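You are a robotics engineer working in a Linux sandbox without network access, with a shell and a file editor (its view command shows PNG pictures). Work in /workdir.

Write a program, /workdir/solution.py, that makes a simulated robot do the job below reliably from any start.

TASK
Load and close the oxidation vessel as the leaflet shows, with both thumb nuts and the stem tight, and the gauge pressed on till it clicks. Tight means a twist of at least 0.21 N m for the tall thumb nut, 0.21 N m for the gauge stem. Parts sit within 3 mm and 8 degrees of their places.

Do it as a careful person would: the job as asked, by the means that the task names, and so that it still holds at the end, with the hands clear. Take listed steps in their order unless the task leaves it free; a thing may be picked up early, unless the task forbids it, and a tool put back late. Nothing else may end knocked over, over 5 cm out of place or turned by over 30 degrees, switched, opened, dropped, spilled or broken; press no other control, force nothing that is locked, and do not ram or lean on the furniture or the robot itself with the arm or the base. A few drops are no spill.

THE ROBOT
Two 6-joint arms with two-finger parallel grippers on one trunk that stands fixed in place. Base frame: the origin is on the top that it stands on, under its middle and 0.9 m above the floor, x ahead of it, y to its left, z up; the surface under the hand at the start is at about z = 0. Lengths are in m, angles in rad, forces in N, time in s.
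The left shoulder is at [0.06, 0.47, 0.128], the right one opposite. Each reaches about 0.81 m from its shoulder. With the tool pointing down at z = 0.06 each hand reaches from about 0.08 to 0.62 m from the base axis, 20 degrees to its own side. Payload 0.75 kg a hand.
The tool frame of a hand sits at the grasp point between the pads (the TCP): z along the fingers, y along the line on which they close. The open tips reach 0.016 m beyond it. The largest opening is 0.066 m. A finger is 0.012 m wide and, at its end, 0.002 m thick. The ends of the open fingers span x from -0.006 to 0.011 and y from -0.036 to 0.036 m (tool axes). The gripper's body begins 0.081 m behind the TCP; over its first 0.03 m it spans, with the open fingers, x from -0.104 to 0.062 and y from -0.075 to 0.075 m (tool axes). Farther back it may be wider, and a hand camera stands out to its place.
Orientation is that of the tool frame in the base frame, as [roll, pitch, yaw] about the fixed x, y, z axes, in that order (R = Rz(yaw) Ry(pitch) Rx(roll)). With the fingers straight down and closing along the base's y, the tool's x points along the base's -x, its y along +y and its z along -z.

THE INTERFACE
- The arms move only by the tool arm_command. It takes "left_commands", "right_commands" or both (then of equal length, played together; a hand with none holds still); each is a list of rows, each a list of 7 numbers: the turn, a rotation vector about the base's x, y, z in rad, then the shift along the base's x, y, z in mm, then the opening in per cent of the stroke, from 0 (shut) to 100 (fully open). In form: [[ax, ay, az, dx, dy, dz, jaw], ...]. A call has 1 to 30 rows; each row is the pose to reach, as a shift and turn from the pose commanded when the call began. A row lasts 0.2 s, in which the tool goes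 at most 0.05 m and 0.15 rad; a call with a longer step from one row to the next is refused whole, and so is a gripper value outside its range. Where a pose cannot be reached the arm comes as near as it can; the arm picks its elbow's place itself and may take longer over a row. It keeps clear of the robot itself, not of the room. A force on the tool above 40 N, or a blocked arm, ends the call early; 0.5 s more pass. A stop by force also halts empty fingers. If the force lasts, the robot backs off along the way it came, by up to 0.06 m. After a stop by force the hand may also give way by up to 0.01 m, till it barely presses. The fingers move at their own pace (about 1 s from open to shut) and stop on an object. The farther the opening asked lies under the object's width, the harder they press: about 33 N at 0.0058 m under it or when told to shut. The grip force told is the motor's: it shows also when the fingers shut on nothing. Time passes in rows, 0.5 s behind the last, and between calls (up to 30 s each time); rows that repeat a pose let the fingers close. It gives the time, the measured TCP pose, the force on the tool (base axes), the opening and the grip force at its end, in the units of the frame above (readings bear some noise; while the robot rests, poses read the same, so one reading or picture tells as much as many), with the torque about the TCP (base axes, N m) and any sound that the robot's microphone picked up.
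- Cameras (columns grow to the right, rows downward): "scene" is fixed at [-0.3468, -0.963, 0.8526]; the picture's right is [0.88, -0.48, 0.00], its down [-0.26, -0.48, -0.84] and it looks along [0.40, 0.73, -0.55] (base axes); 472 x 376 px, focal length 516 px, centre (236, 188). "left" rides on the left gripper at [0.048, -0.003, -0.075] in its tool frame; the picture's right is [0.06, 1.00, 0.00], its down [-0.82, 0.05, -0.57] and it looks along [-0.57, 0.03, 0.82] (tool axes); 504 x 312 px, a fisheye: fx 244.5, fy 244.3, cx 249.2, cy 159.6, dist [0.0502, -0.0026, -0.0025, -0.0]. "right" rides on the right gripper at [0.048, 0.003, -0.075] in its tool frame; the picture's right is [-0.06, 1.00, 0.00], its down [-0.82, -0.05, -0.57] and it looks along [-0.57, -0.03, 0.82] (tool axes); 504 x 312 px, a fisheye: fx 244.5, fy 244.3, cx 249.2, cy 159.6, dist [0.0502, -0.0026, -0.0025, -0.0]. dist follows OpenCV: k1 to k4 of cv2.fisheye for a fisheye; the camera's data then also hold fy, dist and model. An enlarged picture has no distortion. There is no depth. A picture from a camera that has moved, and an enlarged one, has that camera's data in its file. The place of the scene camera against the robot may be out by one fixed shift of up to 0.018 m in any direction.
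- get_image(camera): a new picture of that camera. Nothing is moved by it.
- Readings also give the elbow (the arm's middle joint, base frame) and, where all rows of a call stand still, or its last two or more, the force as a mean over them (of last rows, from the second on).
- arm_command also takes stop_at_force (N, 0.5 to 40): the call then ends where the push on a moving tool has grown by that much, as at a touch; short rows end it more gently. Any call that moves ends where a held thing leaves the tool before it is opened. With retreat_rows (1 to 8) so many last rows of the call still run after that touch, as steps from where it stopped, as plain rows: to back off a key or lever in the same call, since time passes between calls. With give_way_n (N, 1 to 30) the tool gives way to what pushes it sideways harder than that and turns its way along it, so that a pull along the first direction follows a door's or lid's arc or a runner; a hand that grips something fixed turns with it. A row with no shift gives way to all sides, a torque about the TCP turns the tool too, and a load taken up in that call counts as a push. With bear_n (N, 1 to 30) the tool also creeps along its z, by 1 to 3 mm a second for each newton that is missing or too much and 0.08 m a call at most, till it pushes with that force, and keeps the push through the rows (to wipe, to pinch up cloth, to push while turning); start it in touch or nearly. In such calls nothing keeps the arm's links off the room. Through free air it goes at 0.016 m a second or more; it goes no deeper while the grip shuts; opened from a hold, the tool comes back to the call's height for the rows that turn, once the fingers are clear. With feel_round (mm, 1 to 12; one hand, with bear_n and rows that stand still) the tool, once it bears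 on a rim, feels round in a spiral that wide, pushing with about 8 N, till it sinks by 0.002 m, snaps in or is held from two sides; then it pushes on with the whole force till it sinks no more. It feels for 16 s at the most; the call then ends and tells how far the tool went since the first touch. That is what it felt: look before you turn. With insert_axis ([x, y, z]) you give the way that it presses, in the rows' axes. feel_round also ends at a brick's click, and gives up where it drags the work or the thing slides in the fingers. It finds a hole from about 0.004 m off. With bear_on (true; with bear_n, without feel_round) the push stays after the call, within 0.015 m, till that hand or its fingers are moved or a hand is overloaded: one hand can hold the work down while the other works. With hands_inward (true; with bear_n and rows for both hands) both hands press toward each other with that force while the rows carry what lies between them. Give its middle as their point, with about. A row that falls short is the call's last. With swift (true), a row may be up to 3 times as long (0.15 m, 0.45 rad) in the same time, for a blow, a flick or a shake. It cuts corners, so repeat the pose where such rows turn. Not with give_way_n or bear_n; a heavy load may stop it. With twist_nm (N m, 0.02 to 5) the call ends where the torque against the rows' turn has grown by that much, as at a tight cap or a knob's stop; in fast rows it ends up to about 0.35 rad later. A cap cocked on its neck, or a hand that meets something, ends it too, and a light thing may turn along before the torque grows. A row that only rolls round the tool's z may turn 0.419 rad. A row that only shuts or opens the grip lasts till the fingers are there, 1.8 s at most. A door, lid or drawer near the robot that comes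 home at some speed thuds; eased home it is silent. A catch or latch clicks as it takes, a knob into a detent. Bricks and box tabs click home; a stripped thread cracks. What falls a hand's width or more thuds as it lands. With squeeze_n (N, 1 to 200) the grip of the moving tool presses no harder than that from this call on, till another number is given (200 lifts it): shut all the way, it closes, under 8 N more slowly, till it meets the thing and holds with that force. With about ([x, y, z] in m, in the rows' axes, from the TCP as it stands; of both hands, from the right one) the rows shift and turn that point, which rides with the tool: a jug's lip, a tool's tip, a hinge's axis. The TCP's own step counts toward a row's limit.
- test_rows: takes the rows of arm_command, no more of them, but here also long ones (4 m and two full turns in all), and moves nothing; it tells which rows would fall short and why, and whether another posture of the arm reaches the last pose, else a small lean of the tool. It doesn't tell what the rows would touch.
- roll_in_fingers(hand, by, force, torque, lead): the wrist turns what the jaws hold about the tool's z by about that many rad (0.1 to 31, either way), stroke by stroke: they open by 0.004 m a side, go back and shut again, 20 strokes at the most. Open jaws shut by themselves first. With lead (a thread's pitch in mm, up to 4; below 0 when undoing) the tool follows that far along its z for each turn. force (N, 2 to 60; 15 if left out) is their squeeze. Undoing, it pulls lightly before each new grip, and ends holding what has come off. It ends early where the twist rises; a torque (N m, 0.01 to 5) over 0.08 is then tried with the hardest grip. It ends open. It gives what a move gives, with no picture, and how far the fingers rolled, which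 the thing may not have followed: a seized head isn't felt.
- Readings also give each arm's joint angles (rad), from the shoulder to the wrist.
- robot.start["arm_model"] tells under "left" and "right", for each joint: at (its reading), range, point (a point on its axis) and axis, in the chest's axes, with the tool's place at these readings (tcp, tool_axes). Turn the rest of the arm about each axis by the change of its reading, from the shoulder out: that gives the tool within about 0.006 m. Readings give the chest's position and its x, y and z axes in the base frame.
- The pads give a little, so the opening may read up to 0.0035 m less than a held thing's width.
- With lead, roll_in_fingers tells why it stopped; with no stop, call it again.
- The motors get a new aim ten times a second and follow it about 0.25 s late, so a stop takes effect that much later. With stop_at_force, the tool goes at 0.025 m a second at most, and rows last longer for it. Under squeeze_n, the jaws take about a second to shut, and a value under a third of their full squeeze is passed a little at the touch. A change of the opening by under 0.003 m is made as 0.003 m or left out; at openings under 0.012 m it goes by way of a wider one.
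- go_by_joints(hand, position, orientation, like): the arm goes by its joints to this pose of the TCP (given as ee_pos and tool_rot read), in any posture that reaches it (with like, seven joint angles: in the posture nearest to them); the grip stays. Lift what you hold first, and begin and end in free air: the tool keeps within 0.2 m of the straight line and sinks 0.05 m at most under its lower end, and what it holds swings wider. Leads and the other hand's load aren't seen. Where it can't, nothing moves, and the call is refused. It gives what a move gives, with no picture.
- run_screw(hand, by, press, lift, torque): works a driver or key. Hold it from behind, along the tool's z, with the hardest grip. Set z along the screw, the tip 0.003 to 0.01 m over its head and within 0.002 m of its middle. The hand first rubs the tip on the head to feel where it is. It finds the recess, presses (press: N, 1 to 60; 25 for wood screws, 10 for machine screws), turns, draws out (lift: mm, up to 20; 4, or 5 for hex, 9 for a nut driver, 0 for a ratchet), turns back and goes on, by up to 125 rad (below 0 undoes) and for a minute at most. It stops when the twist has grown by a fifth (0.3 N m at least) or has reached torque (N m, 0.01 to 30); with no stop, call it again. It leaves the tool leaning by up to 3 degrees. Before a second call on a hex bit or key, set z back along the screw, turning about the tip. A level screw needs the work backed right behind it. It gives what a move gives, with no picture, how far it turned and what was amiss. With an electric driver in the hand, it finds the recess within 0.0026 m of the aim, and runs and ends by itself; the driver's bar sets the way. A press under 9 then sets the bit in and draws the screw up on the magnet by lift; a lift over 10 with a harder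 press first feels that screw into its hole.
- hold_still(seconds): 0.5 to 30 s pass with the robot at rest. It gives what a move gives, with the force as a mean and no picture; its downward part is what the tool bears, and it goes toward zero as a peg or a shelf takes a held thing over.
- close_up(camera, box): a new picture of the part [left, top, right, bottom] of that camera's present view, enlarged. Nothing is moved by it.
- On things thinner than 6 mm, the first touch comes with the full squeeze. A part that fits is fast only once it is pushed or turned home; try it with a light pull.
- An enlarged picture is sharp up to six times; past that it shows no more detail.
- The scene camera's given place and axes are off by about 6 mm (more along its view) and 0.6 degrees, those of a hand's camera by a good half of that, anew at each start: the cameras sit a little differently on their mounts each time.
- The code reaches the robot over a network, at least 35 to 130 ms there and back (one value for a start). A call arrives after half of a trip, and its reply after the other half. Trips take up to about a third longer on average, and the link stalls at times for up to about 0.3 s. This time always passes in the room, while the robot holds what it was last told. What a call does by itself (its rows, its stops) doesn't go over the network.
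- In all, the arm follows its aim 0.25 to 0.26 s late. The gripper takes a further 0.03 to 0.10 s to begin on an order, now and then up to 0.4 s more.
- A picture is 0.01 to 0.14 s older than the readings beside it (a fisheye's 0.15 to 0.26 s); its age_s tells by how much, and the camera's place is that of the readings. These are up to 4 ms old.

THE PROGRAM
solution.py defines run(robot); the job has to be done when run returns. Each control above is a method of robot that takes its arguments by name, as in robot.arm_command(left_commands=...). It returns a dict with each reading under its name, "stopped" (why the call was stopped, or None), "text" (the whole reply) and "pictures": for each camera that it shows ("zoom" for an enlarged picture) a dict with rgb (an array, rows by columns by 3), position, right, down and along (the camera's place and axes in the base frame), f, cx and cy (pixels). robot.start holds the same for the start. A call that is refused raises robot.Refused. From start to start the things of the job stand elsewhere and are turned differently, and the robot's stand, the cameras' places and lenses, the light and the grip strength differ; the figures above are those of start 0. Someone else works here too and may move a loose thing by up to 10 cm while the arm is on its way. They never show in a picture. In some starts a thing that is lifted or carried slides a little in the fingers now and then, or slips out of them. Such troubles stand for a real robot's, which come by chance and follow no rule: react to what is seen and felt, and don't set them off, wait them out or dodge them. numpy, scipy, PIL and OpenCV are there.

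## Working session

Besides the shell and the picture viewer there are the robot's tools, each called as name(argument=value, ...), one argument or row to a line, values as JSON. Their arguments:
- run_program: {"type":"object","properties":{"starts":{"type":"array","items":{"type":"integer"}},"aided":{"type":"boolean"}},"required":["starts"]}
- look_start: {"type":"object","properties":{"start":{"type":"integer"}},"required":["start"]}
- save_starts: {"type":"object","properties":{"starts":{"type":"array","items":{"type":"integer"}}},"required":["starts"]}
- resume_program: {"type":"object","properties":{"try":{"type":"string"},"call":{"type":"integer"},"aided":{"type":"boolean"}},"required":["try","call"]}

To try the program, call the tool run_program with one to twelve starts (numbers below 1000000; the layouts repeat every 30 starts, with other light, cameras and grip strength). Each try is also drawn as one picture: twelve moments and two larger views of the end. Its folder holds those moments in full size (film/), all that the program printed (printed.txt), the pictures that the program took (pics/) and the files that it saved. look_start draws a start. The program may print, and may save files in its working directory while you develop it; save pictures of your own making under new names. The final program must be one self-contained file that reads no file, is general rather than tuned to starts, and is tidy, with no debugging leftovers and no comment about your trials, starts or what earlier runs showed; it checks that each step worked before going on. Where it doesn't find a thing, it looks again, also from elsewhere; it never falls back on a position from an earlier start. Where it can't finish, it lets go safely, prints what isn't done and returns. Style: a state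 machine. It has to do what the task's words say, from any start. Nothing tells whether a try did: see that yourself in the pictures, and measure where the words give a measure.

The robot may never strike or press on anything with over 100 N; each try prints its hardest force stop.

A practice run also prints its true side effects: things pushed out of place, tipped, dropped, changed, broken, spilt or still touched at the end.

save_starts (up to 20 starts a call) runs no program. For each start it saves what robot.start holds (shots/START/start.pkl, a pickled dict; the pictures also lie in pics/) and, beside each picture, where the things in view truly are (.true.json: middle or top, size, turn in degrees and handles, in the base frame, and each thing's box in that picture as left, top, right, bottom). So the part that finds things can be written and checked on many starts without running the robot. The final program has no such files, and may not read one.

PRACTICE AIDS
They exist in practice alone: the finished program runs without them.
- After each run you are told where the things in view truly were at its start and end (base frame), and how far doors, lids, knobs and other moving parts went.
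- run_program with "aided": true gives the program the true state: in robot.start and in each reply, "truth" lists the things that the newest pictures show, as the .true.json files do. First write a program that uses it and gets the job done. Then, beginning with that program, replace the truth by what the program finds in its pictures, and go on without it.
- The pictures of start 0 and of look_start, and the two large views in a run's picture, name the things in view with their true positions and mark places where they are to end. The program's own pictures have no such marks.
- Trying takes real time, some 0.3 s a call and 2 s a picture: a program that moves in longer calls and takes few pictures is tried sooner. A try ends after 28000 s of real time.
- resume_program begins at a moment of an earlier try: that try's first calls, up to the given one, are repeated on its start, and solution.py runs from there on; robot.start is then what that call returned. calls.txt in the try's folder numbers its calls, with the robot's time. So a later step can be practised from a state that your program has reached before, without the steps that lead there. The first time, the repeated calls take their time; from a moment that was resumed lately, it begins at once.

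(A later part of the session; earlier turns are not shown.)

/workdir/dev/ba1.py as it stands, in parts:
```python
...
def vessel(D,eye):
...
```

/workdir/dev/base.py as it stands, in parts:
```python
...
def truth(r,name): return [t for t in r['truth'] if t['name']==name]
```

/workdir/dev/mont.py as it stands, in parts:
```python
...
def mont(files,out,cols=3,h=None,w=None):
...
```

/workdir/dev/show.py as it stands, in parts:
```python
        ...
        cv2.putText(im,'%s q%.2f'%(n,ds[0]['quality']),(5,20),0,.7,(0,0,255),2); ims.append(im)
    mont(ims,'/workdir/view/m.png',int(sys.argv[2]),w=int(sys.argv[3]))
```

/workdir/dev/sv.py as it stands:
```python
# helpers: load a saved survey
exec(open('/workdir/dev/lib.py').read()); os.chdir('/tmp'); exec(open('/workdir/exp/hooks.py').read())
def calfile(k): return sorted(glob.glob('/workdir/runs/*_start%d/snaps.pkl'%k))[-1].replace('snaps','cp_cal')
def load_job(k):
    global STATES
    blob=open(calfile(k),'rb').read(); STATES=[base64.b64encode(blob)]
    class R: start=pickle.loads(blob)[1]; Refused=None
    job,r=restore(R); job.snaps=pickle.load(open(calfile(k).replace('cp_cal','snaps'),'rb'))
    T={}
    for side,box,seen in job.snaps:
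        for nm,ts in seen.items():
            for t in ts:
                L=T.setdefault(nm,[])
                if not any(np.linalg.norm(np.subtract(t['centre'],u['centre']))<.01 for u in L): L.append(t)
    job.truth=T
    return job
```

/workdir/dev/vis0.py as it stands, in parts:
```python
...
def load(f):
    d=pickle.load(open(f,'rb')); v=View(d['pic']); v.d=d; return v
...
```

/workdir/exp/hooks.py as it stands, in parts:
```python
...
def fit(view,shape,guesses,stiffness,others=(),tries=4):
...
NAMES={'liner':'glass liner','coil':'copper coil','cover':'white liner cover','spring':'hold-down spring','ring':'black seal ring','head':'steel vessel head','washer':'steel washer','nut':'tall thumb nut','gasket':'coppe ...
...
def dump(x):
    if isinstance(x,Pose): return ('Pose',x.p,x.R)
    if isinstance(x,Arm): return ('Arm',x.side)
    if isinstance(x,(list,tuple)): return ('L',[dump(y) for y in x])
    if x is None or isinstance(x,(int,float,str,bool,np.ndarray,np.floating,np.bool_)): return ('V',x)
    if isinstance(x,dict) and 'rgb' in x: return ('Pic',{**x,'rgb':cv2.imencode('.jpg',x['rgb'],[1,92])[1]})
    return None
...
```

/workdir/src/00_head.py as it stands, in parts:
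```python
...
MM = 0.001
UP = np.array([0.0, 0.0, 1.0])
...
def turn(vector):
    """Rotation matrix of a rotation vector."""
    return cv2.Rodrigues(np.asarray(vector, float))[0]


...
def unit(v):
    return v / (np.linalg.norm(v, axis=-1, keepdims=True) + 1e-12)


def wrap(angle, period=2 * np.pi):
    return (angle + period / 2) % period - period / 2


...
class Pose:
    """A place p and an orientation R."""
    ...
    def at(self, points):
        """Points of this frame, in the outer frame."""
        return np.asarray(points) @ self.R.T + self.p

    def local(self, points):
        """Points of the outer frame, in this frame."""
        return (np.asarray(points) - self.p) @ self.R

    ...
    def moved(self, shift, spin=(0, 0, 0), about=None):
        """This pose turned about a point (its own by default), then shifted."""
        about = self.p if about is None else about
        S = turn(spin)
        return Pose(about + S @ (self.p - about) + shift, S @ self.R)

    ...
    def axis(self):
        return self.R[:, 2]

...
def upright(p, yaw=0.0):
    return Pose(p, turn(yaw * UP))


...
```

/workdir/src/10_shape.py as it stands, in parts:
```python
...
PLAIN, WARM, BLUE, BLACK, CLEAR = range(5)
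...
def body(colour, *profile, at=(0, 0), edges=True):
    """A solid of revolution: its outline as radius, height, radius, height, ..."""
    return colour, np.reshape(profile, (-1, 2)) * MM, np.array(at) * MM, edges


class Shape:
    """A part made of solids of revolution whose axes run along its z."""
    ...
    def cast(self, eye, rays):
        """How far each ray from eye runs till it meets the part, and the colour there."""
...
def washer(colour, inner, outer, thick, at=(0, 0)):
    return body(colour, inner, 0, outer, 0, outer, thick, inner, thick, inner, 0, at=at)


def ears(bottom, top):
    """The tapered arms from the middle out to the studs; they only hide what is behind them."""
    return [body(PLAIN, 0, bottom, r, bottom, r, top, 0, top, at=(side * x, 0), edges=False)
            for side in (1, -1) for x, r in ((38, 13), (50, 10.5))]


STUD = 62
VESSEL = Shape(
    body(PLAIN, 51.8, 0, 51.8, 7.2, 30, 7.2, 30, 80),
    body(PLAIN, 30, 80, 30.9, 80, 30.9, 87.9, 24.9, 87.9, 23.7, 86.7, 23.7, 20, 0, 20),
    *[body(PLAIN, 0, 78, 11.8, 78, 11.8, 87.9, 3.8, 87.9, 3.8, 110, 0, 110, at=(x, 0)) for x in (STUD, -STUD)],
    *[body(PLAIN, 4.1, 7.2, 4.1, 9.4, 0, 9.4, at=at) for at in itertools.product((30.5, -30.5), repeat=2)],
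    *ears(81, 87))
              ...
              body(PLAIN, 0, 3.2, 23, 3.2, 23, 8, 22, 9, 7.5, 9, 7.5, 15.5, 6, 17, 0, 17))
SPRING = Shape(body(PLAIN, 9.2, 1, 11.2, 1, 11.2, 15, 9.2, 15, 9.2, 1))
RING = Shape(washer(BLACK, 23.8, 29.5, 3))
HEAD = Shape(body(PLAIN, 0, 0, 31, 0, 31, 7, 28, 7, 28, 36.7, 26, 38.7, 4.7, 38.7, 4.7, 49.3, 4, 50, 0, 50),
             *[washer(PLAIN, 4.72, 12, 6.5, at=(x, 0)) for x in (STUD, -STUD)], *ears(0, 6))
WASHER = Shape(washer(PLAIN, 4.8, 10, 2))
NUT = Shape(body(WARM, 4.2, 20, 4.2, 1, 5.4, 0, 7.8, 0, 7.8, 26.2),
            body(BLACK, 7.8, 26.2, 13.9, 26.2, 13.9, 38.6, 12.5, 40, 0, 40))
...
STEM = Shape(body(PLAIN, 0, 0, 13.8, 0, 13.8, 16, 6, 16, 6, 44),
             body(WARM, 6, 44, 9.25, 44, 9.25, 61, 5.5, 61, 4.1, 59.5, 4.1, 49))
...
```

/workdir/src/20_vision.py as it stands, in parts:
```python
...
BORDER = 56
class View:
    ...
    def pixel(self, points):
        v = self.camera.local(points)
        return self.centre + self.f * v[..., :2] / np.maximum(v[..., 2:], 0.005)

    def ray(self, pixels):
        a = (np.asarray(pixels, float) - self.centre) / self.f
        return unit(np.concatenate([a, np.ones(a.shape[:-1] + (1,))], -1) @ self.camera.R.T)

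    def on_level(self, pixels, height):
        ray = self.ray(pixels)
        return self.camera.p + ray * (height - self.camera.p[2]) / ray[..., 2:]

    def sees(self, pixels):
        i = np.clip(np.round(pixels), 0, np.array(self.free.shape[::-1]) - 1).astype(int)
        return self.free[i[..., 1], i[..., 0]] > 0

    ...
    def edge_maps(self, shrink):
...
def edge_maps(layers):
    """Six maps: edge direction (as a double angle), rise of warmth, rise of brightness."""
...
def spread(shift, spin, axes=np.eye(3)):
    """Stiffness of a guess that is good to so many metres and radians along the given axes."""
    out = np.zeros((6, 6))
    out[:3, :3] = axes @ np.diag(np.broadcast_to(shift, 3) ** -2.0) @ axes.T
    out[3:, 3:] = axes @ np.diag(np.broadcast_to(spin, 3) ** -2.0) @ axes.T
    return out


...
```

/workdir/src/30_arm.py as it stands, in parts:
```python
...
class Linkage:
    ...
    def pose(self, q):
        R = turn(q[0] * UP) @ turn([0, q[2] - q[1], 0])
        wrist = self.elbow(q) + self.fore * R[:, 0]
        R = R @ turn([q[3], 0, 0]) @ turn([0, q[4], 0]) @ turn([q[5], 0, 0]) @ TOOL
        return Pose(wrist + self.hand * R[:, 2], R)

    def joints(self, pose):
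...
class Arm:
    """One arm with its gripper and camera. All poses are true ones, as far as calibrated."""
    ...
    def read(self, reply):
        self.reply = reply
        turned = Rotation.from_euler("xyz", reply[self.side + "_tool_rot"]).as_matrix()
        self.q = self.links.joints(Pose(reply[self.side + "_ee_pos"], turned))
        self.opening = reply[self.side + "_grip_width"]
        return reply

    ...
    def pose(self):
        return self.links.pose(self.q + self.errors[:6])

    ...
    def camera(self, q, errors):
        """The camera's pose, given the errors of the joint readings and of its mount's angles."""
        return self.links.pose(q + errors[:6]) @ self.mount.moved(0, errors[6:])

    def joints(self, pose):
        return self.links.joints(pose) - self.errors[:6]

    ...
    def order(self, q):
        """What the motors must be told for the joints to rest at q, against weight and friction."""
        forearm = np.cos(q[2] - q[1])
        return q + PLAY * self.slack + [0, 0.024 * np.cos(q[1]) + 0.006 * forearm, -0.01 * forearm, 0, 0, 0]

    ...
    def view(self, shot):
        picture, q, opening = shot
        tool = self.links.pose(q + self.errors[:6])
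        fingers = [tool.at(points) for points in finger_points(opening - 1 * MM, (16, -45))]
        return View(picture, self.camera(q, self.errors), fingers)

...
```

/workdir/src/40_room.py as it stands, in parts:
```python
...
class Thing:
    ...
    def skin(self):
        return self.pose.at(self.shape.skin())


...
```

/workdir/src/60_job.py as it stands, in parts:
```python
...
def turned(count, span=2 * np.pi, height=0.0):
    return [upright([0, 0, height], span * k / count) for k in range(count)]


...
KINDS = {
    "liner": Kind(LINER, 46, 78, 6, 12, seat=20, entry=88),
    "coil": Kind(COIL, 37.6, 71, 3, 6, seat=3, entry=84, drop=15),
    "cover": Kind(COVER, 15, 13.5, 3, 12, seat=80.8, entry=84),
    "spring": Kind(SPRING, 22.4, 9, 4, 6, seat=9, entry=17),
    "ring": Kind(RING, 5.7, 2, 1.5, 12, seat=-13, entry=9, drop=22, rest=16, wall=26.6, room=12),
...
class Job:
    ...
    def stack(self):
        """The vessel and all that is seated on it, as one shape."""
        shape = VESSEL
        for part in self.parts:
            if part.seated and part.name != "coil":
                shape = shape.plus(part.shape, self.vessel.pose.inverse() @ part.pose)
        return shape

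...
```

```bash
cd /workdir
cat > /tmp/a.py <<'EOF'
exec(open('/workdir/dev/sv.py').read())
D=[]
for f in sorted(glob.glob('/workdir/runs/02[34]*/sends.pkl')):
    S=pickle.load(open(f.replace('sends','cp_cal'),'rb'))[1]
    class R: start=S
    for side in('left','right'):
        a=Arm(R,side); L=a.links; p0=L.pose(a.q).p; dR=np.eye(3); dp=np.zeros(3); rows=[]
        for s,o0,o1,sl,q,ok in pickle.load(open(f,'rb')):
            if s!=side: continue
            A,B=L.pose(o0),L.pose(o1); dR=B.R@A.R.T@dR; dp=dp+B.p-A.p; rows.append((dR,p0+dp,sl,q))
        D.append((L,rows))
def feats(q,sl):
    c=np.cos(q[2]-q[1]); P=L0.pose(q); h=np.hypot(*P.axis[:2])*np.sign(P.axis[:2]@[np.cos(q[0]),np.sin(q[0])])
    return np.array([1,np.cos(q[1]),c,h])
L0=D[0][0]
R0=np.diag([-1.,1,-1])
X=[];Y=[];S=[]
coef=None
for it in range(3):
    X=[];Y=[];S=[];off=[]
    for L,rows in D:
        def res(x,model=True):
            return np.array([L.joints(Pose(p+x[:3],dR@turn(x[3:])@R0))-q-((coef[:,:4]@feats(q,sl)+coef[:,4]*sl) if model and coef is not None else 0) for dR,p,sl,q in rows])
        x=least_squares(lambda x:np.r_[res(x).ravel(),x*.3],np.zeros(6),loss='soft_l1',f_scale=.01).x if it else np.zeros(6); off.append(x)
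        Y+=list(res(x,False)); X+=[feats(q,sl) for _,_,sl,q in rows]; S+=[r[2] for r in rows]
    X,Y,S=map(np.array,(X,Y,S))
    coef=np.array([np.linalg.lstsq(np.c_[X,S[:,j]],Y[:,j],rcond=None)[0] for j in range(6)])
    print((coef*1000).round(1)); print('rms',np.array([np.std(Y[:,j]-np.c_[X,S[:,j]]@coef[j]) for j in range(6)])*1000,'off',np.mean(off,0)*1000,np.std(off,0)*1000)
EOF
python /tmp/a.py; grep -c "big miss" runs/02[234]*/log.txt | tr '\n' ' ' | sed 's/runs.//g; s/.log.txt//g'
```

```text
[[ -35.8    2.1   38.2   -1.8    2.5]
 [ 111.5   22.7 -103.5    3.9    8.3]
 [ 234.2   25.1 -223.6    3.6   10.4]
 [   8.6    3.5   -7.7   -2.     3.2]
 [-116.7   -6.5   95.8   -6.6    1.6]
 [ -23.6   31.6   29.5  -59.7    3.7]]
rms [  8.1689   9.7402  19.4875  10.5417  19.1547 304.8247] off [0. 0. 0. 0. 0. 0.] [0. 0. 0. 0. 0. 0.]
[[ -48.6    5.3   49.8   -0.2    2.8]
 [ 101.    22.3  -90.4    2.1    8. ]
 [ 217.6   21.6 -205.     1.5    9.1]
 [  15.8    1.3  -14.8   -2.8    2.7]
 [-114.4   -5.4   93.4   -5.1    2.1]
 [ -60.    36.7   52.6  -59.8    4.6]]
rms [  7.1938   8.1332  13.7302   9.556   16.3398 303.3554] off [-0.1306 -0.4844  0.3522  1.403  -0.5504 14.1243] [0.6951 0.7583 2.8324 3.4527 2.1033 5.4794]
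[[ -59.8    7.3   60.7   -0.1    2.9]
 [  99.2   22.2  -88.1    1.8    7.9]
 [ 214.4   21.1 -201.7    1.1    9. ]
 [  19.7    0.3  -18.7   -2.5    2.6]
 [-114.5   -4.9   94.    -4.8    2.1]
 [ -84.8   38.8   64.1  -60.     4.8]]
rms [  7.3585   8.1305  13.7135   9.52    16.3284 303.4218] off [-0.269  -0.706   0.5099  1.6192 -1.0052 27.3837] [0.7028 0.7897 2.9108 3.5623 2.154  5.9401]
022_start0:7 022_start1:5 022_start10:8 022_start11:8 022_start2:7 022_start3:6 022_start4:6 022_start5:9 022_start6:8 022_start7:5 022_start8:5 022_start9:8 023_start12:0 023_start13:0 023_start14:0 023_start15:0 023_start16:0 023_start17:0 023_start18:0 023_start19:0 023_start7:0 023_start8:0 024_start20:0 024_start21:1 024_start22:0 024_start23:0 024_start24:0 024_start25:0 024_start26:1 024_start27:0 024_start28:0 024_start29:0 
```

```bash
cd /workdir && cat > /tmp/a.py <<'EOF'
exec(open('/workdir/dev/sv.py').read())
ims=[]
for k in (9,12,13,14,15,16,18,19,22,25,26,27):
    job=load_job(k); im=job.shots[[10,5,11,9,10,8,11,3,9,7,11,5][len(ims)]][1][0]['rgb'][:,:,::-1].copy(); cv2.putText(im,str(k),(5,25),0,.9,(0,0,255),2); ims.append(im)
mont(ims,'/workdir/view/m.png',4,w=400)
EOF
python /tmp/a.py
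```

```text
(no output)
```

View /workdir/view/m.png

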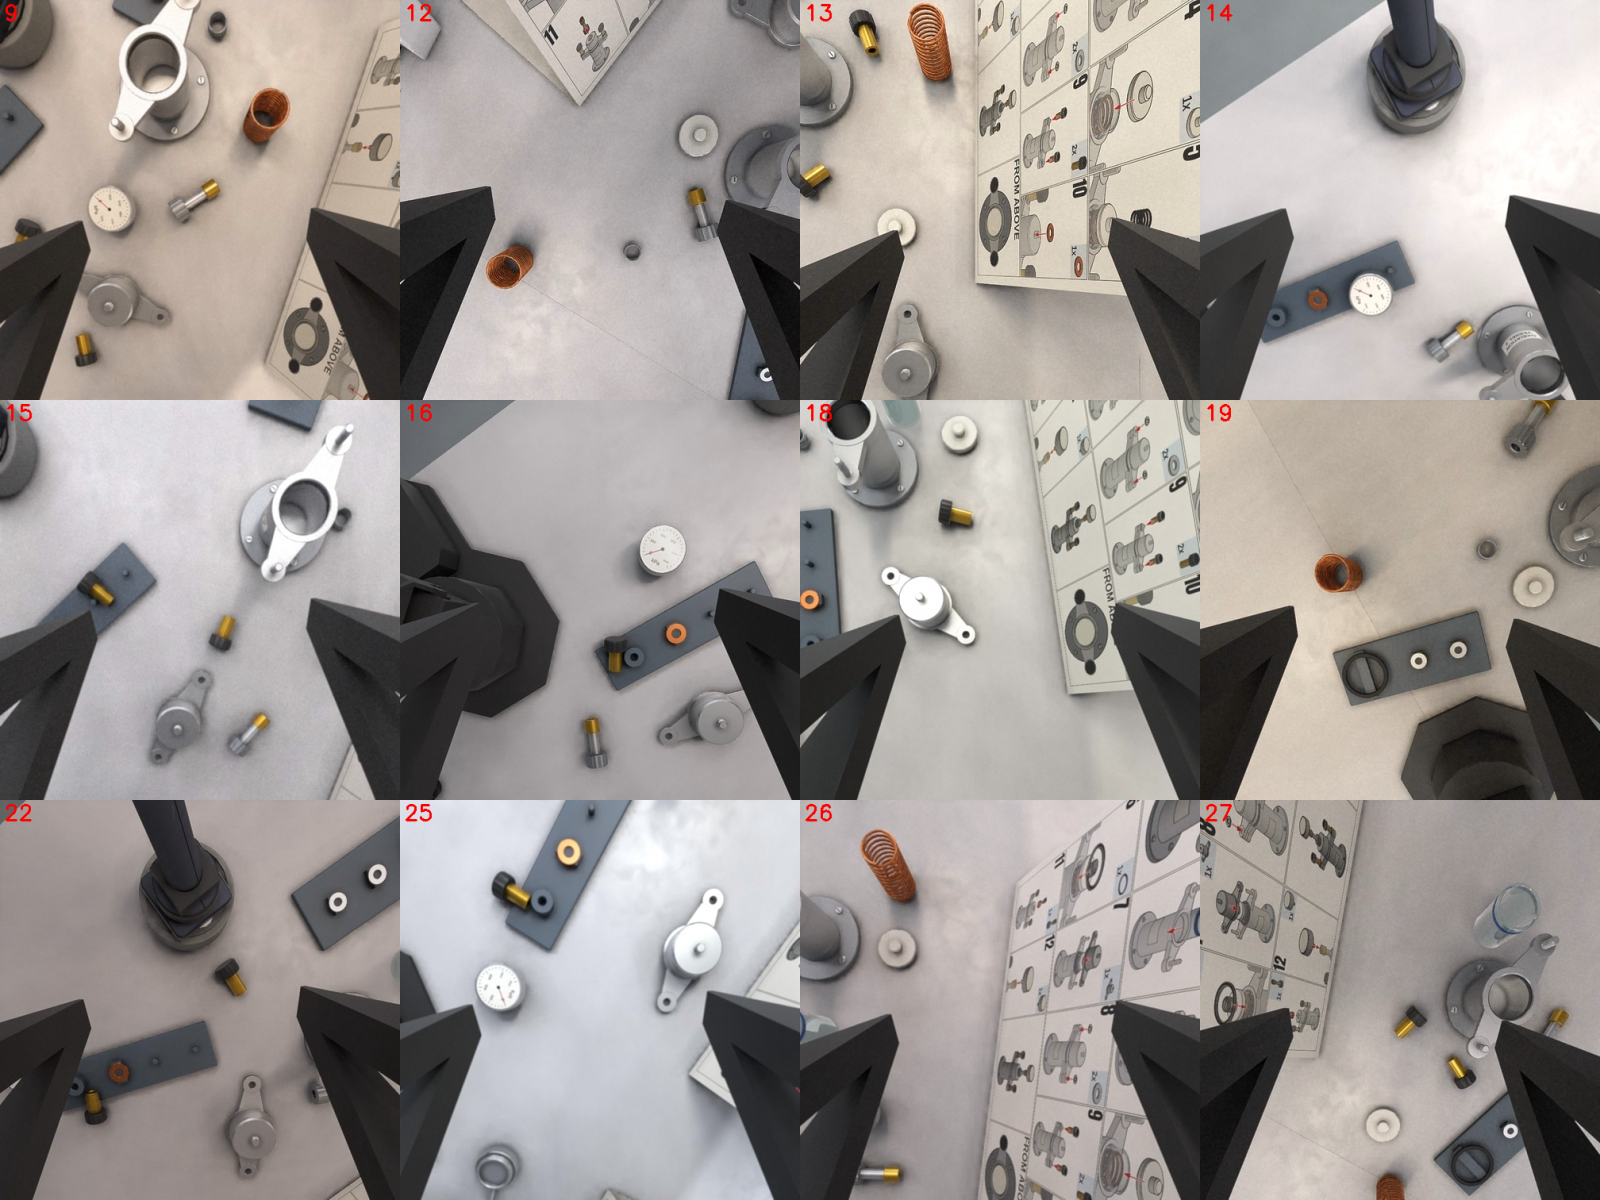

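```bash
cd /workdir && cat > /tmp/a.py <<'EOF'
exec(open('/workdir/dev/sv.py').read())
ims=[]
def rect(v,P,us,vs):
    U,V=np.meshgrid(us,vs); pts=P.at(np.dstack([U,V,0*U]))
    px=v.pixel(pts).astype(np.float32); im=cv2.remap(v.rgb[:,:,::-1],px[...,0],px[...,1],cv2.INTER_LINEAR); return im*v.sees(px)[...,None].astype(np.uint8)
for k in (13,26,27,9):
    job=load_job(k); t=job.truth['leaflet'][0]; L=upright([*t['centre'][:2],0],np.radians(t['yaw']))
    P=Pose(L.at([0,-.0965,0]),L.R@turn([np.pi/2-.42,0,0]))
    vs=[job_arm.view(s) for job_arm,s in job.shots]
    R=sorted([rect(v,P,np.arange(-.24,.24,.0006),np.arange(.3,-.03,-.0006)) for v in vs],key=lambda im:-(im[...,0]>0).sum())
    im=R[0]
    for r in R[1:3]: im=np.where(im>0,im,r)
    im=np.ascontiguousarray(im)
    for u in np.arange(-.2,.21,.05): cv2.line(im,(int((u+.24)/.0006),535),(int((u+.24)/.0006),550),(0,0,255))
    for w in np.arange(0,.3,.05): cv2.line(im,(0,int((.3-w)/.0006)),(15,int((.3-w)/.0006)),(0,0,255))
    ims.append(im)
mont(ims,'/workdir/view/m.png',2,w=800)
EOF
python /tmp/a.py
```

```text
(no output)
```

View /workdir/view/m.png

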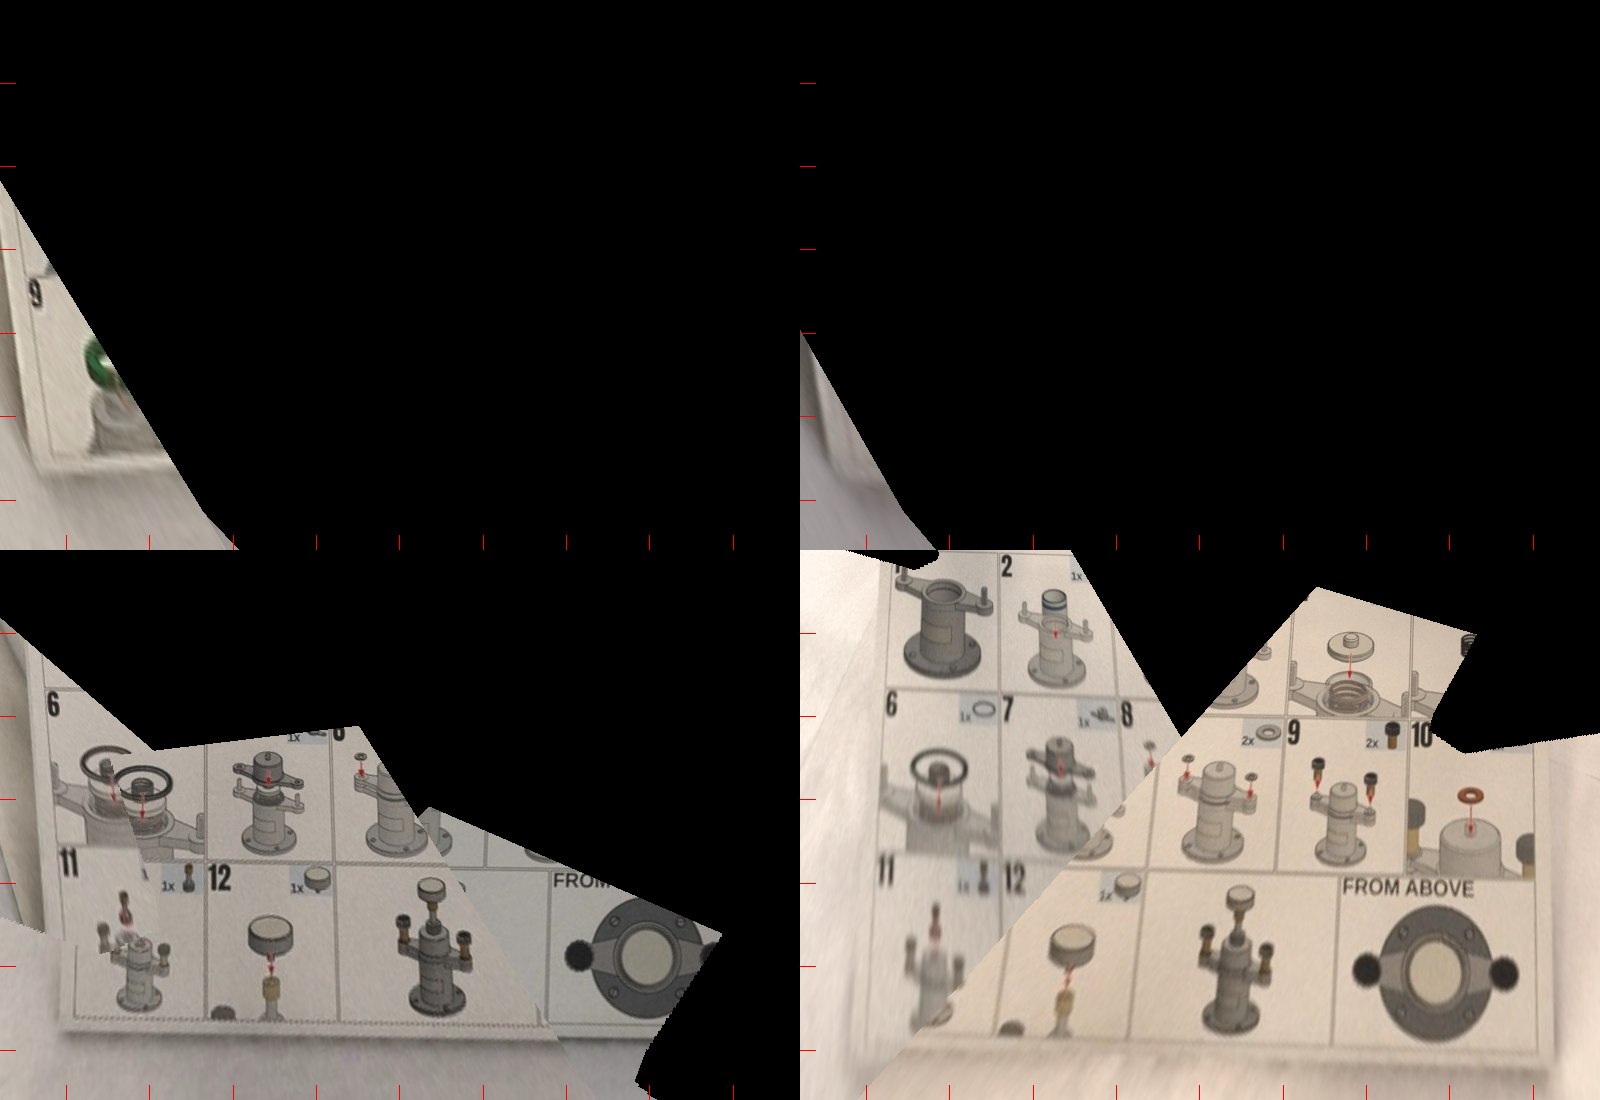

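```bash
cd /workdir && cat > /tmp/a.py <<'EOF'
exec(open('/workdir/dev/sv.py').read())
ims=[]
def rect(v,P,us,vs):
    U,V=np.meshgrid(us,vs); pts=P.at(np.dstack([U,V,0*U]))
    px=v.pixel(pts).astype(np.float32); im=cv2.remap(v.rgb[:,:,::-1],px[...,0],px[...,1],cv2.INTER_LINEAR); return im*v.sees(px)[...,None].astype(np.uint8)
for k in (13,26,27,9,19,18):
    job=load_job(k); print(k,job.vessel.pose.p,[(t['centre'],t['yaw'],t['size']) for t in job.truth['leaflet']],[n for n in job.truth if n not in NAMES.values()],job.arms[1].links.shoulder)
    t=max(job.truth['leaflet'],key=lambda t:t['centre'][1]); L=upright([*t['centre'][:2],0],np.radians(t['yaw']))
    P=Pose(L.at([0,-.0965,0]),L.R@turn([np.pi/2-.52,0,0]))
    vs=[job_arm.view(s) for job_arm,s in job.shots]
    R=sorted([rect(v,P,np.arange(-.24,.24,.0009),np.arange(.33,-.03,-.0009)) for v in vs],key=lambda im:-(im[...,0]>0).sum())
    im=R[0]
    for r in R[1:3]: im=np.where(im>0,im,r)
    im=np.ascontiguousarray(im)
    for u in np.arange(-.2,.21,.05): cv2.line(im,(int((u+.24)/.0009),385),(int((u+.24)/.0009),400),(0,0,255))
    for w in np.arange(0,.31,.05): cv2.line(im,(0,int((.33-w)/.0009)),(15,int((.33-w)/.0009)),(0,0,255))
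    ims.append(im)
mont(ims,'/workdir/view/m.png',3,w=533)
EOF
python /tmp/a.py
```

```text
13 [0.2379 0.0711 0.    ] [([0.499, -0.7, 0.133], -90.0, [0.42, 0.193, 0.265]), ([0.536, 0.038, 0.133], -90.0, [0.42, 0.193, 0.265])] ['steel ball pot', 'rib board', 'black ball cup', 'leaflet', 'peg board'] [ 0.0598 -0.4699  0.128 ]
26 [0.2393 0.0218 0.    ] [([0.499, -0.75, 0.133], -90.0, [0.42, 0.193, 0.265]), ([0.544, -0.156, 0.133], -101.0, [0.42, 0.193, 0.265])] ['steel ball pot', 'rib board', 'black ball cup', 'leaflet', 'peg board'] [ 0.0601 -0.4702  0.128 ]
27 [0.3452 0.0672 0.    ] [([0.65, 0.081, 0.133], -70.0, [0.42, 0.193, 0.265])] ['steel ball pot', 'black ball cup', 'rib board', 'bronze thrust disc', 'leaflet', 'peg board'] [ 0.06  -0.47   0.128]
9 [0.188 0.021 0.   ] [([0.51, 0.019, 0.133], -74.0, [0.42, 0.193, 0.265]), ([0.449, -0.75, 0.133], -90.0, [0.42, 0.193, 0.265])] ['steel ball pot', 'leaflet', 'rib board', 'bronze thrust disc', 'peg board'] [ 0.06   -0.47    0.1281]
19 [0.2906 0.2231 0.    ] [([0.574, 0.036, 0.133], -94.0, [0.42, 0.193, 0.265]), ([0.549, -0.55, 0.133], -90.0, [0.42, 0.193, 0.265])] ['steel ball pot', 'bronze thrust disc', 'black ball cup', 'peg board', 'rib board', 'leaflet'] [ 0.0599 -0.4699  0.128 ]
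18 [0.2903 0.1195 0.    ] [([0.6, 0.039, 0.133], -83.0, [0.42, 0.193, 0.265]), ([0.549, -0.65, 0.133], -90.0, [0.42, 0.193, 0.265])] ['steel ball pot', 'black ball cup', 'bronze thrust disc', 'rib board', 'leaflet', 'peg board'] [ 0.0601 -0.47    0.128 ]
```

View /workdir/view/m.png

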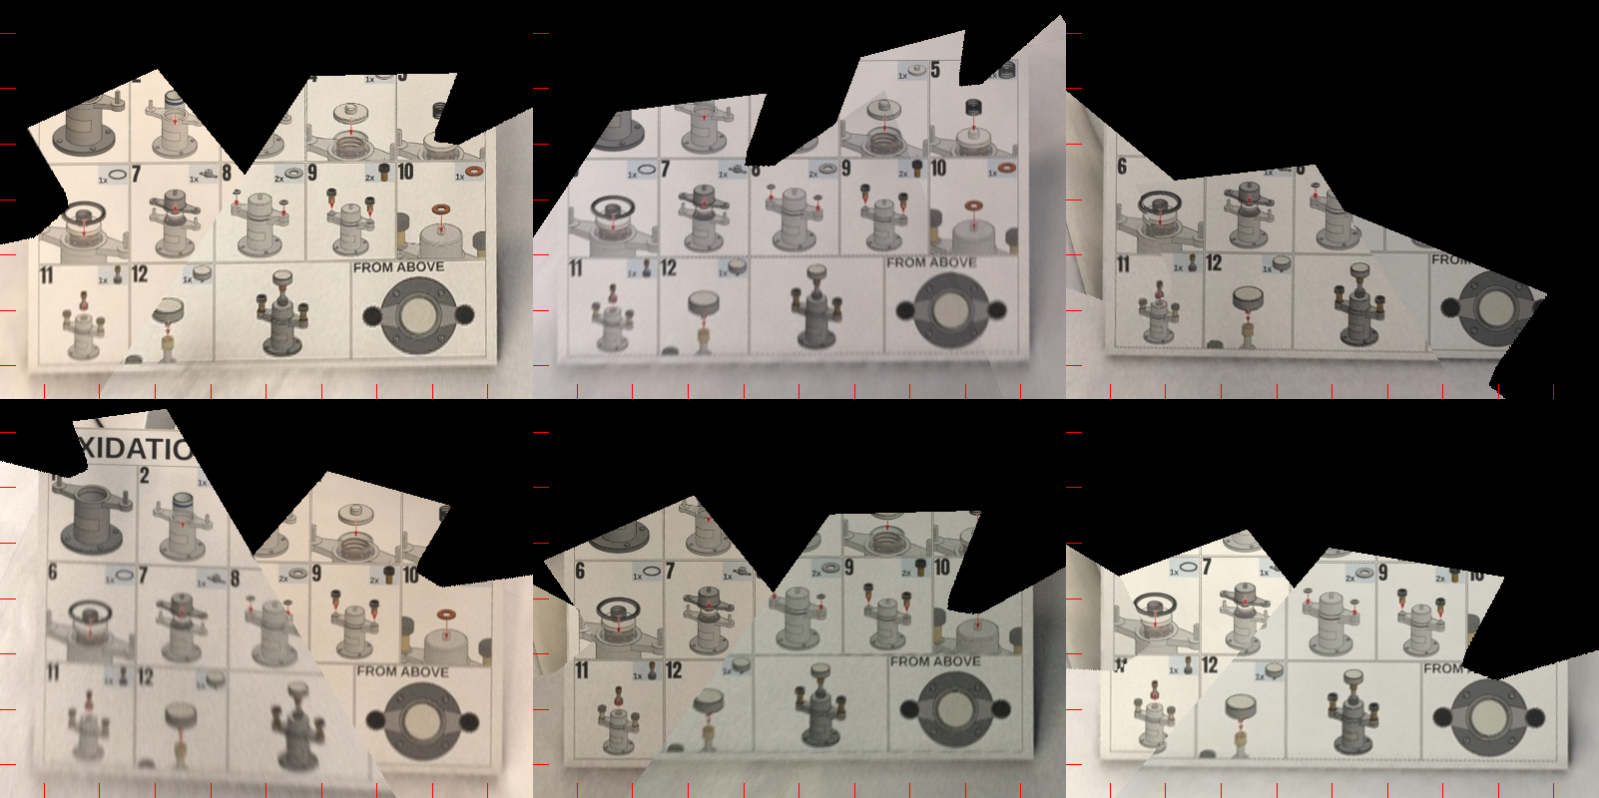

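```bash
cd /workdir
cat > src/55_find.py <<'EOF'
# ----------------------------------------------------------------- finding

LEAFLET_LEAN = 0.52
LEAFLET_ROWS = np.array([8, 96, 184, 272]) * MM
LEAFLET_COLUMNS = [(-202, 8, 272), (-121, 8, 272), (-40, 8, 272), (40, 96, 272), (81, 8, 96), (121, 96, 272), (202, 8, 272)]


def support(views, points, along, dark_side=0):
    """How clearly the views show an edge through each point; bare table counts against it."""
    total = np.zeros(points.shape[:-1], np.float32)
    for view in views:
        pixels = view.pixel(points)
        seen = view.sees(pixels)
        x, y = unit(view.pixel((points + MM * along)[seen]) - pixels[seen]).T
        column, row = (pixels[seen] / 3).astype(int).T + BORDER
        maps = view.edge_maps(3)[row, column]
        total[seen] += (maps[:, 0] * (y * y - x * x) - maps[:, 1] * 2 * x * y - 0.08
                        + 2 * dark_side * (maps[:, 4] * y - maps[:, 5] * x))
    return total


def find_leaflet(views, vessel):
    """The leaflet's pose: x out of its face, y along its foot. Its printed grid shows where it is."""
    def face(x, yaw):
        return Pose([x, vessel.p[1], 0], turn((np.pi + yaw) * UP) @ turn([0, -LEAFLET_LEAN, 0]))

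    faces = [face(x, yaw) for x in vessel.p[0] + np.arange(0.1, 0.4, 0.004) for yaw in np.arange(-0.5, 0.5, 0.02)]
    rows = np.array(list(itertools.product([0], np.arange(-0.4, 0.3, 0.025), LEAFLET_ROWS[:3]))) * [1, -1, 1]
    scores = support(views, np.array([pose.at(rows) for pose in faces]), np.array([pose.R[None, :, 1] for pose in faces]))
    grid = [([0, y, z], [0, 1, 0]) for y in np.arange(-0.2, 0.21, 0.02) for z in LEAFLET_ROWS]
    grid += [([0, y * MM, z * MM], [0, 0, 1]) for y, low, high in LEAFLET_COLUMNS for z in range(low + 5, high, 10)]
    points, along = np.array(grid).transpose(1, 0, 2)
    poses = [faces[k] @ Pose([0, y, 0]) for k in np.argsort(-np.maximum(scores, 0).sum(1))[:25]
             for y in np.arange(-0.3, 0.4, 0.004)]
    scores = support(views, np.array([pose.at(points) for pose in poses]), np.array([along @ pose.R.T for pose in poses]))
    scores = scores.sum(1)
    return poses[scores.argmax()], scores.max()
EOF
cat > /tmp/a.py <<'EOF'
exec(open('/workdir/dev/sv.py').read())
for k in range(30):
    job=load_job(k); t=max(job.truth['leaflet'],key=lambda t:t['centre'][1]); L=upright([*t['centre'][:2],0],np.radians(t['yaw']))
    t0=time.time(); P,s=find_leaflet([a.view(s) for a,s in job.shots],job.vessel.pose)
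    print(k,round(float(s)),((L.local(P.p)-[0,-.0965,0])*1000).round()[:2],round(np.degrees(wrap(P.yaw-L.yaw+np.pi/2)),1),round(time.time()-t0,1),end=' | ')
EOF
python /tmp/a.py
```

```text
0 114 [-3.  1.] -0.2 1.2 | 1 112 [-2. -3.] -1.0 1.0 | 2 86 [ 1. -4.] -0.7 1.1 | 3 64 [-0. -1.] -0.4 0.9 | 4 91 [-3. -2.] -1.8 1.1 | 5 65 [-4. -3.] 0.1 0.9 | 6 76 [ 0. -2.] -0.4 1.0 | 7 57 [ 2. -4.] -0.3 0.9 | 8 59 [-3.  4.] 0.0 0.9 | 9 136 [ 1. -5.] -1.1 1.1 | 10 54 [-4.  0.] -2.4 1.0 | 11 47 [ 1. -0.] 0.2 1.0 | 12 82 [-3.  2.] 0.1 1.0 | 13 126 [-1. -1.] 1.1 1.1 | 14 67 [-3. -6.] 1.0 1.0 | 15 58 [-2.  2.] 0.3 1.0 | 16 90 [  2. -10.] -1.3 1.0 | 17 102 [-4. -1.] 0.3 1.0 | 18 98 [-1. -1.] -1.3 1.0 | 19 93 [-1.  2.] 0.6 1.0 | 20 88 [0. 0.] -0.7 1.0 | 21 84 [-2. -6.] 0.8 1.0 | 22 141 [-3. 13.] -0.6 1.2 | 23 52 [ 2. -5.] -1.4 0.9 | 24 45 [3. 3.] -0.4 1.0 | 25 99 [-8.  6.] 1.4 1.1 | 26 133 [-2.  1.] 0.7 1.1 | 27 65 [4. 1.] -0.5 1.0 | 28 63 [ -4. -16.] -0.7 1.0 | 29 70 [ 1. -1.] -1.1 1.1 | 
```

```bash
cd /workdir && python - <<'EOF'
s=open('src/10_shape.py').read()
s=s.replace('''SPRING = Shape(body(PLAIN, 9.2, 1, 11.2, 1, 11.2, 15, 9.2, 15, 9.2, 1))''','''SPRING = Shape(body(PLAIN, 9.2, 1, 11.2, 1, 11.2, 15, 9.2, 15, 9.2, 1))''')
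s=s.replace('''HEAD = Shape(body(PLAIN, 0, 0, 31, 0, 31, 7, 28, 7, 28, 36.7, 26, 38.7, 4.7, 38.7, 4.7, 49.3, 4, 50, 0, 50),
             *[washer(PLAIN, 4.72, 12, 6.5, at=(x, 0)) for x in (STUD, -STUD)], *ears(0, 6))''','''HEAD = Shape(body(PLAIN, 0, 0, 31, 0, 31, 8, 28, 8, 28, 38, 26, 40, 4.7, 40, 4.7, 49.3, 4, 50, 0, 50),
             *[washer(PLAIN, 4.72, 12, 8, at=(x, 0)) for x in (STUD, -STUD)], *ears(0, 7.5))''')
open('src/10_shape.py','w').write(s)
EOF
cat > /tmp/a.py <<'EOF'
# quality of every shape at every true part, in every survey view
exec(open('/workdir/dev/sv.py').read()); fit=_fit
def lying(shape,z,n=16): return [Pose(z*UP-R@shape.middle,R) for R in [turn(a*UP)@turn([0,1.5,0]) for a in np.arange(n)*2*np.pi/n]]
RESTS={n:[upright([0,0,k.rest])] for n,k in KINDS.items()}
RESTS['head']=turned(8,np.pi); RESTS['nut']=lying(NUT,.014,12); RESTS['stem']=lying(STEM,.012,14)
out=[]
for k in range(int(sys.argv[1]),30,2):
    job=load_job(k); views=[a.view(s) for a,s in job.shots]
    for name,tn in NAMES.items():
        for t in job.truth[tn]:
            c=np.array(t['centre'])
            for vi,v in enumerate(views):
                if not v.sees(v.pixel(c+.012*np.vstack([np.eye(3),-np.eye(3)]))).all(): continue
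                for n2 in NAMES:
                    if n2!=name and (vi+k)%3: continue
                    S=KINDS[n2].shape; px=v.pixel(c)
                    G=[r.moved(v.on_level(px,r.at(S.middle)[2])-r.at(S.middle)) for r in RESTS[n2]]
                    ly=n2 in('nut','stem')
                    f=fit(v,S,G,spread((.008,.008,.005),(.1,.1,.2) if ly else (.02,.02,.2)),[(VESSEL,job.vessel.pose)],tries=2)
                    out.append((k,vi,name,n2,f.quality,f.count,f.pose.at(S.middle)-c))
pickle.dump(out,open('/tmp/q%s.pkl'%sys.argv[1],'wb'))
EOF
export OMP_NUM_THREADS=1 OPENBLAS_NUM_THREADS=1; time (python /tmp/a.py 0 & python /tmp/a.py 1; wait)
cat > /tmp/b.py <<'EOF'
import pickle,numpy as np
O=pickle.load(open('/tmp/q0.pkl','rb'))+pickle.load(open('/tmp/q1.pkl','rb'))
N=list(dict.fromkeys(o[3] for o in O if o[0]==0 and o[1]%3==0))
print('true\\shape',*['%9s'%n for n in N])
for a in N:
    print('%-8s'%a,*['%9s'%('%.2f/%.2f'%tuple(np.percentile([o[4] for o in O if o[2]==a and o[3]==b],[10,50] if a==b else [50,95]))+('*' if a==b else '')) for b in N])
for a in N:
    d=np.array([o[6] for o in O if o[2]==a==o[3]])*1000; n=[sum(o[2]==a==o[3] and o[0]==k for o in O) for k in range(30)]
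    print(a,np.median(d,0).round(1),np.percentile(abs(d),90,axis=0).round(1),'views',min(n),np.mean(n).round(1),'count',np.median([o[5] for o in O if o[2]==a==o[3]]))
EOF
python /tmp/b.py
```

```text
true\shape     liner      coil     cover    spring      ring      head    washer       nut    gasket      stem     gauge
liner    0.33/0.43* 0.08/0.12 0.28/0.34 0.17/0.24 0.37/0.44 0.20/0.26 0.21/0.40 0.19/0.31 0.09/0.13 0.15/0.24 0.39/0.52
coil     0.22/0.43 0.66/0.76* 0.45/0.57 0.42/0.57 0.19/0.30 0.19/0.44 0.40/0.59 0.42/0.55 0.28/0.44 0.36/0.53 0.30/0.42
cover    0.13/0.26 0.07/0.10 0.63/0.67* 0.33/0.43 0.30/0.42 0.12/0.19 0.36/0.44 0.16/0.28 0.05/0.09 0.18/0.23 0.27/0.34
spring   0.06/0.11 0.03/0.04 0.15/0.21 0.44/0.55* 0.07/0.17 0.07/0.16 0.50/0.64 0.25/0.42 0.06/0.12 0.10/0.32 0.15/0.23
ring     0.23/0.33 0.11/0.17 0.43/0.52 0.30/0.36 0.63/0.74* 0.28/0.33 0.23/0.27 0.25/0.35 0.07/0.11 0.20/0.26 0.34/0.40
head     0.22/0.31 0.04/0.10 0.22/0.27 0.21/0.28 0.21/0.29 0.43/0.56* 0.34/0.47 0.20/0.26 0.03/0.10 0.15/0.20 0.34/0.41
washer   0.13/0.21 0.08/0.15 0.15/0.21 0.45/0.53 0.13/0.22 0.20/0.26 0.71/0.80* 0.22/0.32 0.30/0.36 0.27/0.35 0.18/0.28
nut      0.10/0.20 0.13/0.26 0.28/0.37 0.37/0.46 0.12/0.19 0.14/0.22 0.38/0.49 0.48/0.60* 0.25/0.35 0.31/0.48 0.22/0.34
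gasket   0.15/0.20 0.11/0.20 0.15/0.22 0.36/0.46 0.16/0.21 0.21/0.28 0.34/0.51 0.32/0.42 0.43/0.58* 0.29/0.37 0.23/0.34
stem     0.12/0.19 0.10/0.18 0.23/0.30 0.38/0.49 0.13/0.17 0.17/0.23 0.38/0.48 0.27/0.43 0.23/0.30 0.38/0.47* 0.25/0.35
gauge    0.24/0.52 0.09/0.13 0.28/0.37 0.31/0.37 0.24/0.33 0.22/0.30 0.30/0.39 0.19/0.27 0.07/0.14 0.18/0.27 0.54/0.61*
liner [ 0.1  0.1 -0.3] [5.4 3.7 1.4] views 0 2.9 count 217.0
coil [-0.2  1.  -1.5] [7.7 3.4 2.3] views 1 2.8 count 109.0
cover [ 0.2  1.7 -0.7] [7.  3.6 1.6] views 1 3.4 count 123.5
spring [ 0.3  0.5 -0.6] [5.9 4.6 1.1] views 1 3.1 count 50.0
ring [-0.6  0.7 -0.5] [8.  3.2 1.4] views 1 3.3 count 135.0
head [-0.4  0.6 -0.2] [7.3 3.6 1.5] views 2 3.5 count 279.0
washer [-0.5  1.1  0.1] [6.6 3.3 0.7] views 3 6.6 count 48.0
nut [0.  0.5 0.3] [7.2 3.9 2.7] views 3 6.5 count 75.0
gasket [-0.2  0.6  0.3] [6.7 3.4 1. ] views 2 2.9 count 56.0
stem [ 0.2  0.4 -0.5] [8.6 6.3 1.5] views 2 3.8 count 91.5
gauge [-0.3  1.3 -1.1] [6.8 3.9 2.1] views 1 2.8 count 122.0
real	0m45.094s
user	1m26.726s
sys	0m0.376s
```

```bash
cd /workdir && cat > /tmp/a.py <<'EOF'
exec(open('/workdir/dev/sv.py').read()); fit=_fit
def lying(shape,z,n=16): return [Pose(z*UP-R@shape.middle,R) for R in [turn(a*UP)@turn([0,1.5,0]) for a in np.arange(n)*2*np.pi/n]]
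RESTS={n:[upright([0,0,k.rest])] for n,k in KINDS.items()}
RESTS['head']=turned(8,np.pi); RESTS['nut']=lying(NUT,.014,12); RESTS['stem']=lying(STEM,.012,14)
St={}; crops={n:[] for n in NAMES}
for k in range(0,30,1):
    job=load_job(k); views=[a.view(s) for a,s in job.shots]
    for name,tn in NAMES.items():
        for t in job.truth[tn]:
            c=np.array(t['centre']); first=True
            for vi,v in enumerate(views):
                if not v.sees(v.pixel(c+.018*np.vstack([np.eye(3),-np.eye(3)]))).all(): continue
                S=KINDS[name].shape; px=v.pixel(c); ly=name in('nut','stem')
                G=[r.moved(v.on_level(px,r.at(S.middle)[2])-r.at(S.middle)) for r in RESTS[name]]
                f=fit(v,S,G,spread((.008,.008,.005),(.1,.1,.2) if ly else (.02,.02,.2)),[(VESSEL,job.vessel.pose)],tries=2)
                P=v.pixel(f.pose.at(S.skin())); a,b=P.min(0)-3,P.max(0)+3
                g=np.stack(np.meshgrid(np.arange(a[0],b[0],1.5),np.arange(a[1],b[1],1.5)),-1).reshape(-1,2); g=g[v.sees(g)]
                d,col=S.cast(f.pose.local(v.camera.p),v.ray(g)@f.pose.R)
                rgb=v.rgb[g[:,1].round().astype(int),g[:,0].round().astype(int)].astype(float)
                F=v.rgb[v.free>0][::20].astype(float); s=F.sum(1); table=np.median(F[(s>np.percentile(s,45))&(s<np.percentile(s,85))],0)
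                n=rgb/table; li=n.mean(1); wa=(n[:,0]-n[:,2])/(n[:,0]+n[:,2]+.2)
                for cl in set(col[np.isfinite(d)]):
                    m=np.isfinite(d)&(col==cl); St.setdefault((name,cl),[]).append([np.median(li[m]),np.median(wa[m])])
                if first and len(crops[name])<16 and k%2==0:
                    im=cv2.getRectSubPix(v.rgb[:,:,::-1].copy(),(90,90),tuple(v.pixel(f.pose.at(S.middle)).astype(np.float32))); crops[name].append(im); first=False
for key,v in St.items():
    v=np.array(v); print(key[0],'PLAIN WARM BLUE BLACK'.split()[key[1]],'light',np.percentile(v[:,0],[2,15,50,85,98]).round(2),'warm',np.percentile(v[:,1],[2,15,50,85,98]).round(2))
cv2.imwrite('/workdir/view/m.png',np.vstack([np.hstack((crops[n]+[np.zeros((90,90,3),np.uint8)]*16)[:15]) for n in('liner','cover','spring','washer','gauge','stem')]))
EOF
python /tmp/a.py
```

```text
liner BLUE light [0.47 0.54 0.61 0.74 0.85] warm [-0.2  -0.09 -0.05 -0.04 -0.02]
coil WARM light [0.33 0.37 0.41 0.45 0.48] warm [0.32 0.36 0.39 0.41 0.42]
cover PLAIN light [0.91 1.02 1.1  1.15 1.2 ] warm [-0.01  0.01  0.01  0.02  0.03]
spring PLAIN light [0.46 0.51 0.55 0.61 0.67] warm [-0.03 -0.02 -0.01 -0.    0.01]
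ring BLACK light [0.22 0.24 0.26 0.27 0.3 ] warm [-0.04 -0.03 -0.02 -0.01  0.01]
head PLAIN light [0.58 0.63 0.82 1.18 1.36] warm [-0.03 -0.02 -0.01 -0.    0.01]
washer PLAIN light [0.67 0.79 1.11 1.3  1.46] warm [-0.06 -0.03 -0.02 -0.    0.01]
nut WARM light [0.37 0.42 0.48 0.58 0.71] warm [0.33 0.37 0.42 0.45 0.47]
nut BLACK light [0.22 0.25 0.28 0.32 0.35] warm [-0.02 -0.01 -0.    0.01  0.02]
gasket WARM light [0.33 0.38 0.63 1.05 1.22] warm [0.1  0.21 0.37 0.4  0.42]
stem PLAIN light [0.49 0.57 0.65 0.76 1.01] warm [-0.03 -0.02 -0.02 -0.01  0.01]
stem WARM light [0.38 0.44 0.51 0.62 0.79] warm [0.02 0.35 0.4  0.43 0.46]
gauge PLAIN light [1.01 1.08 1.16 1.26 1.34] warm [-0.01  0.    0.01  0.02  0.02]
gauge BLACK light [0.14 0.27 0.53 0.75 1.17] warm [-0.01  0.02  0.06  0.11  0.2 ]
```

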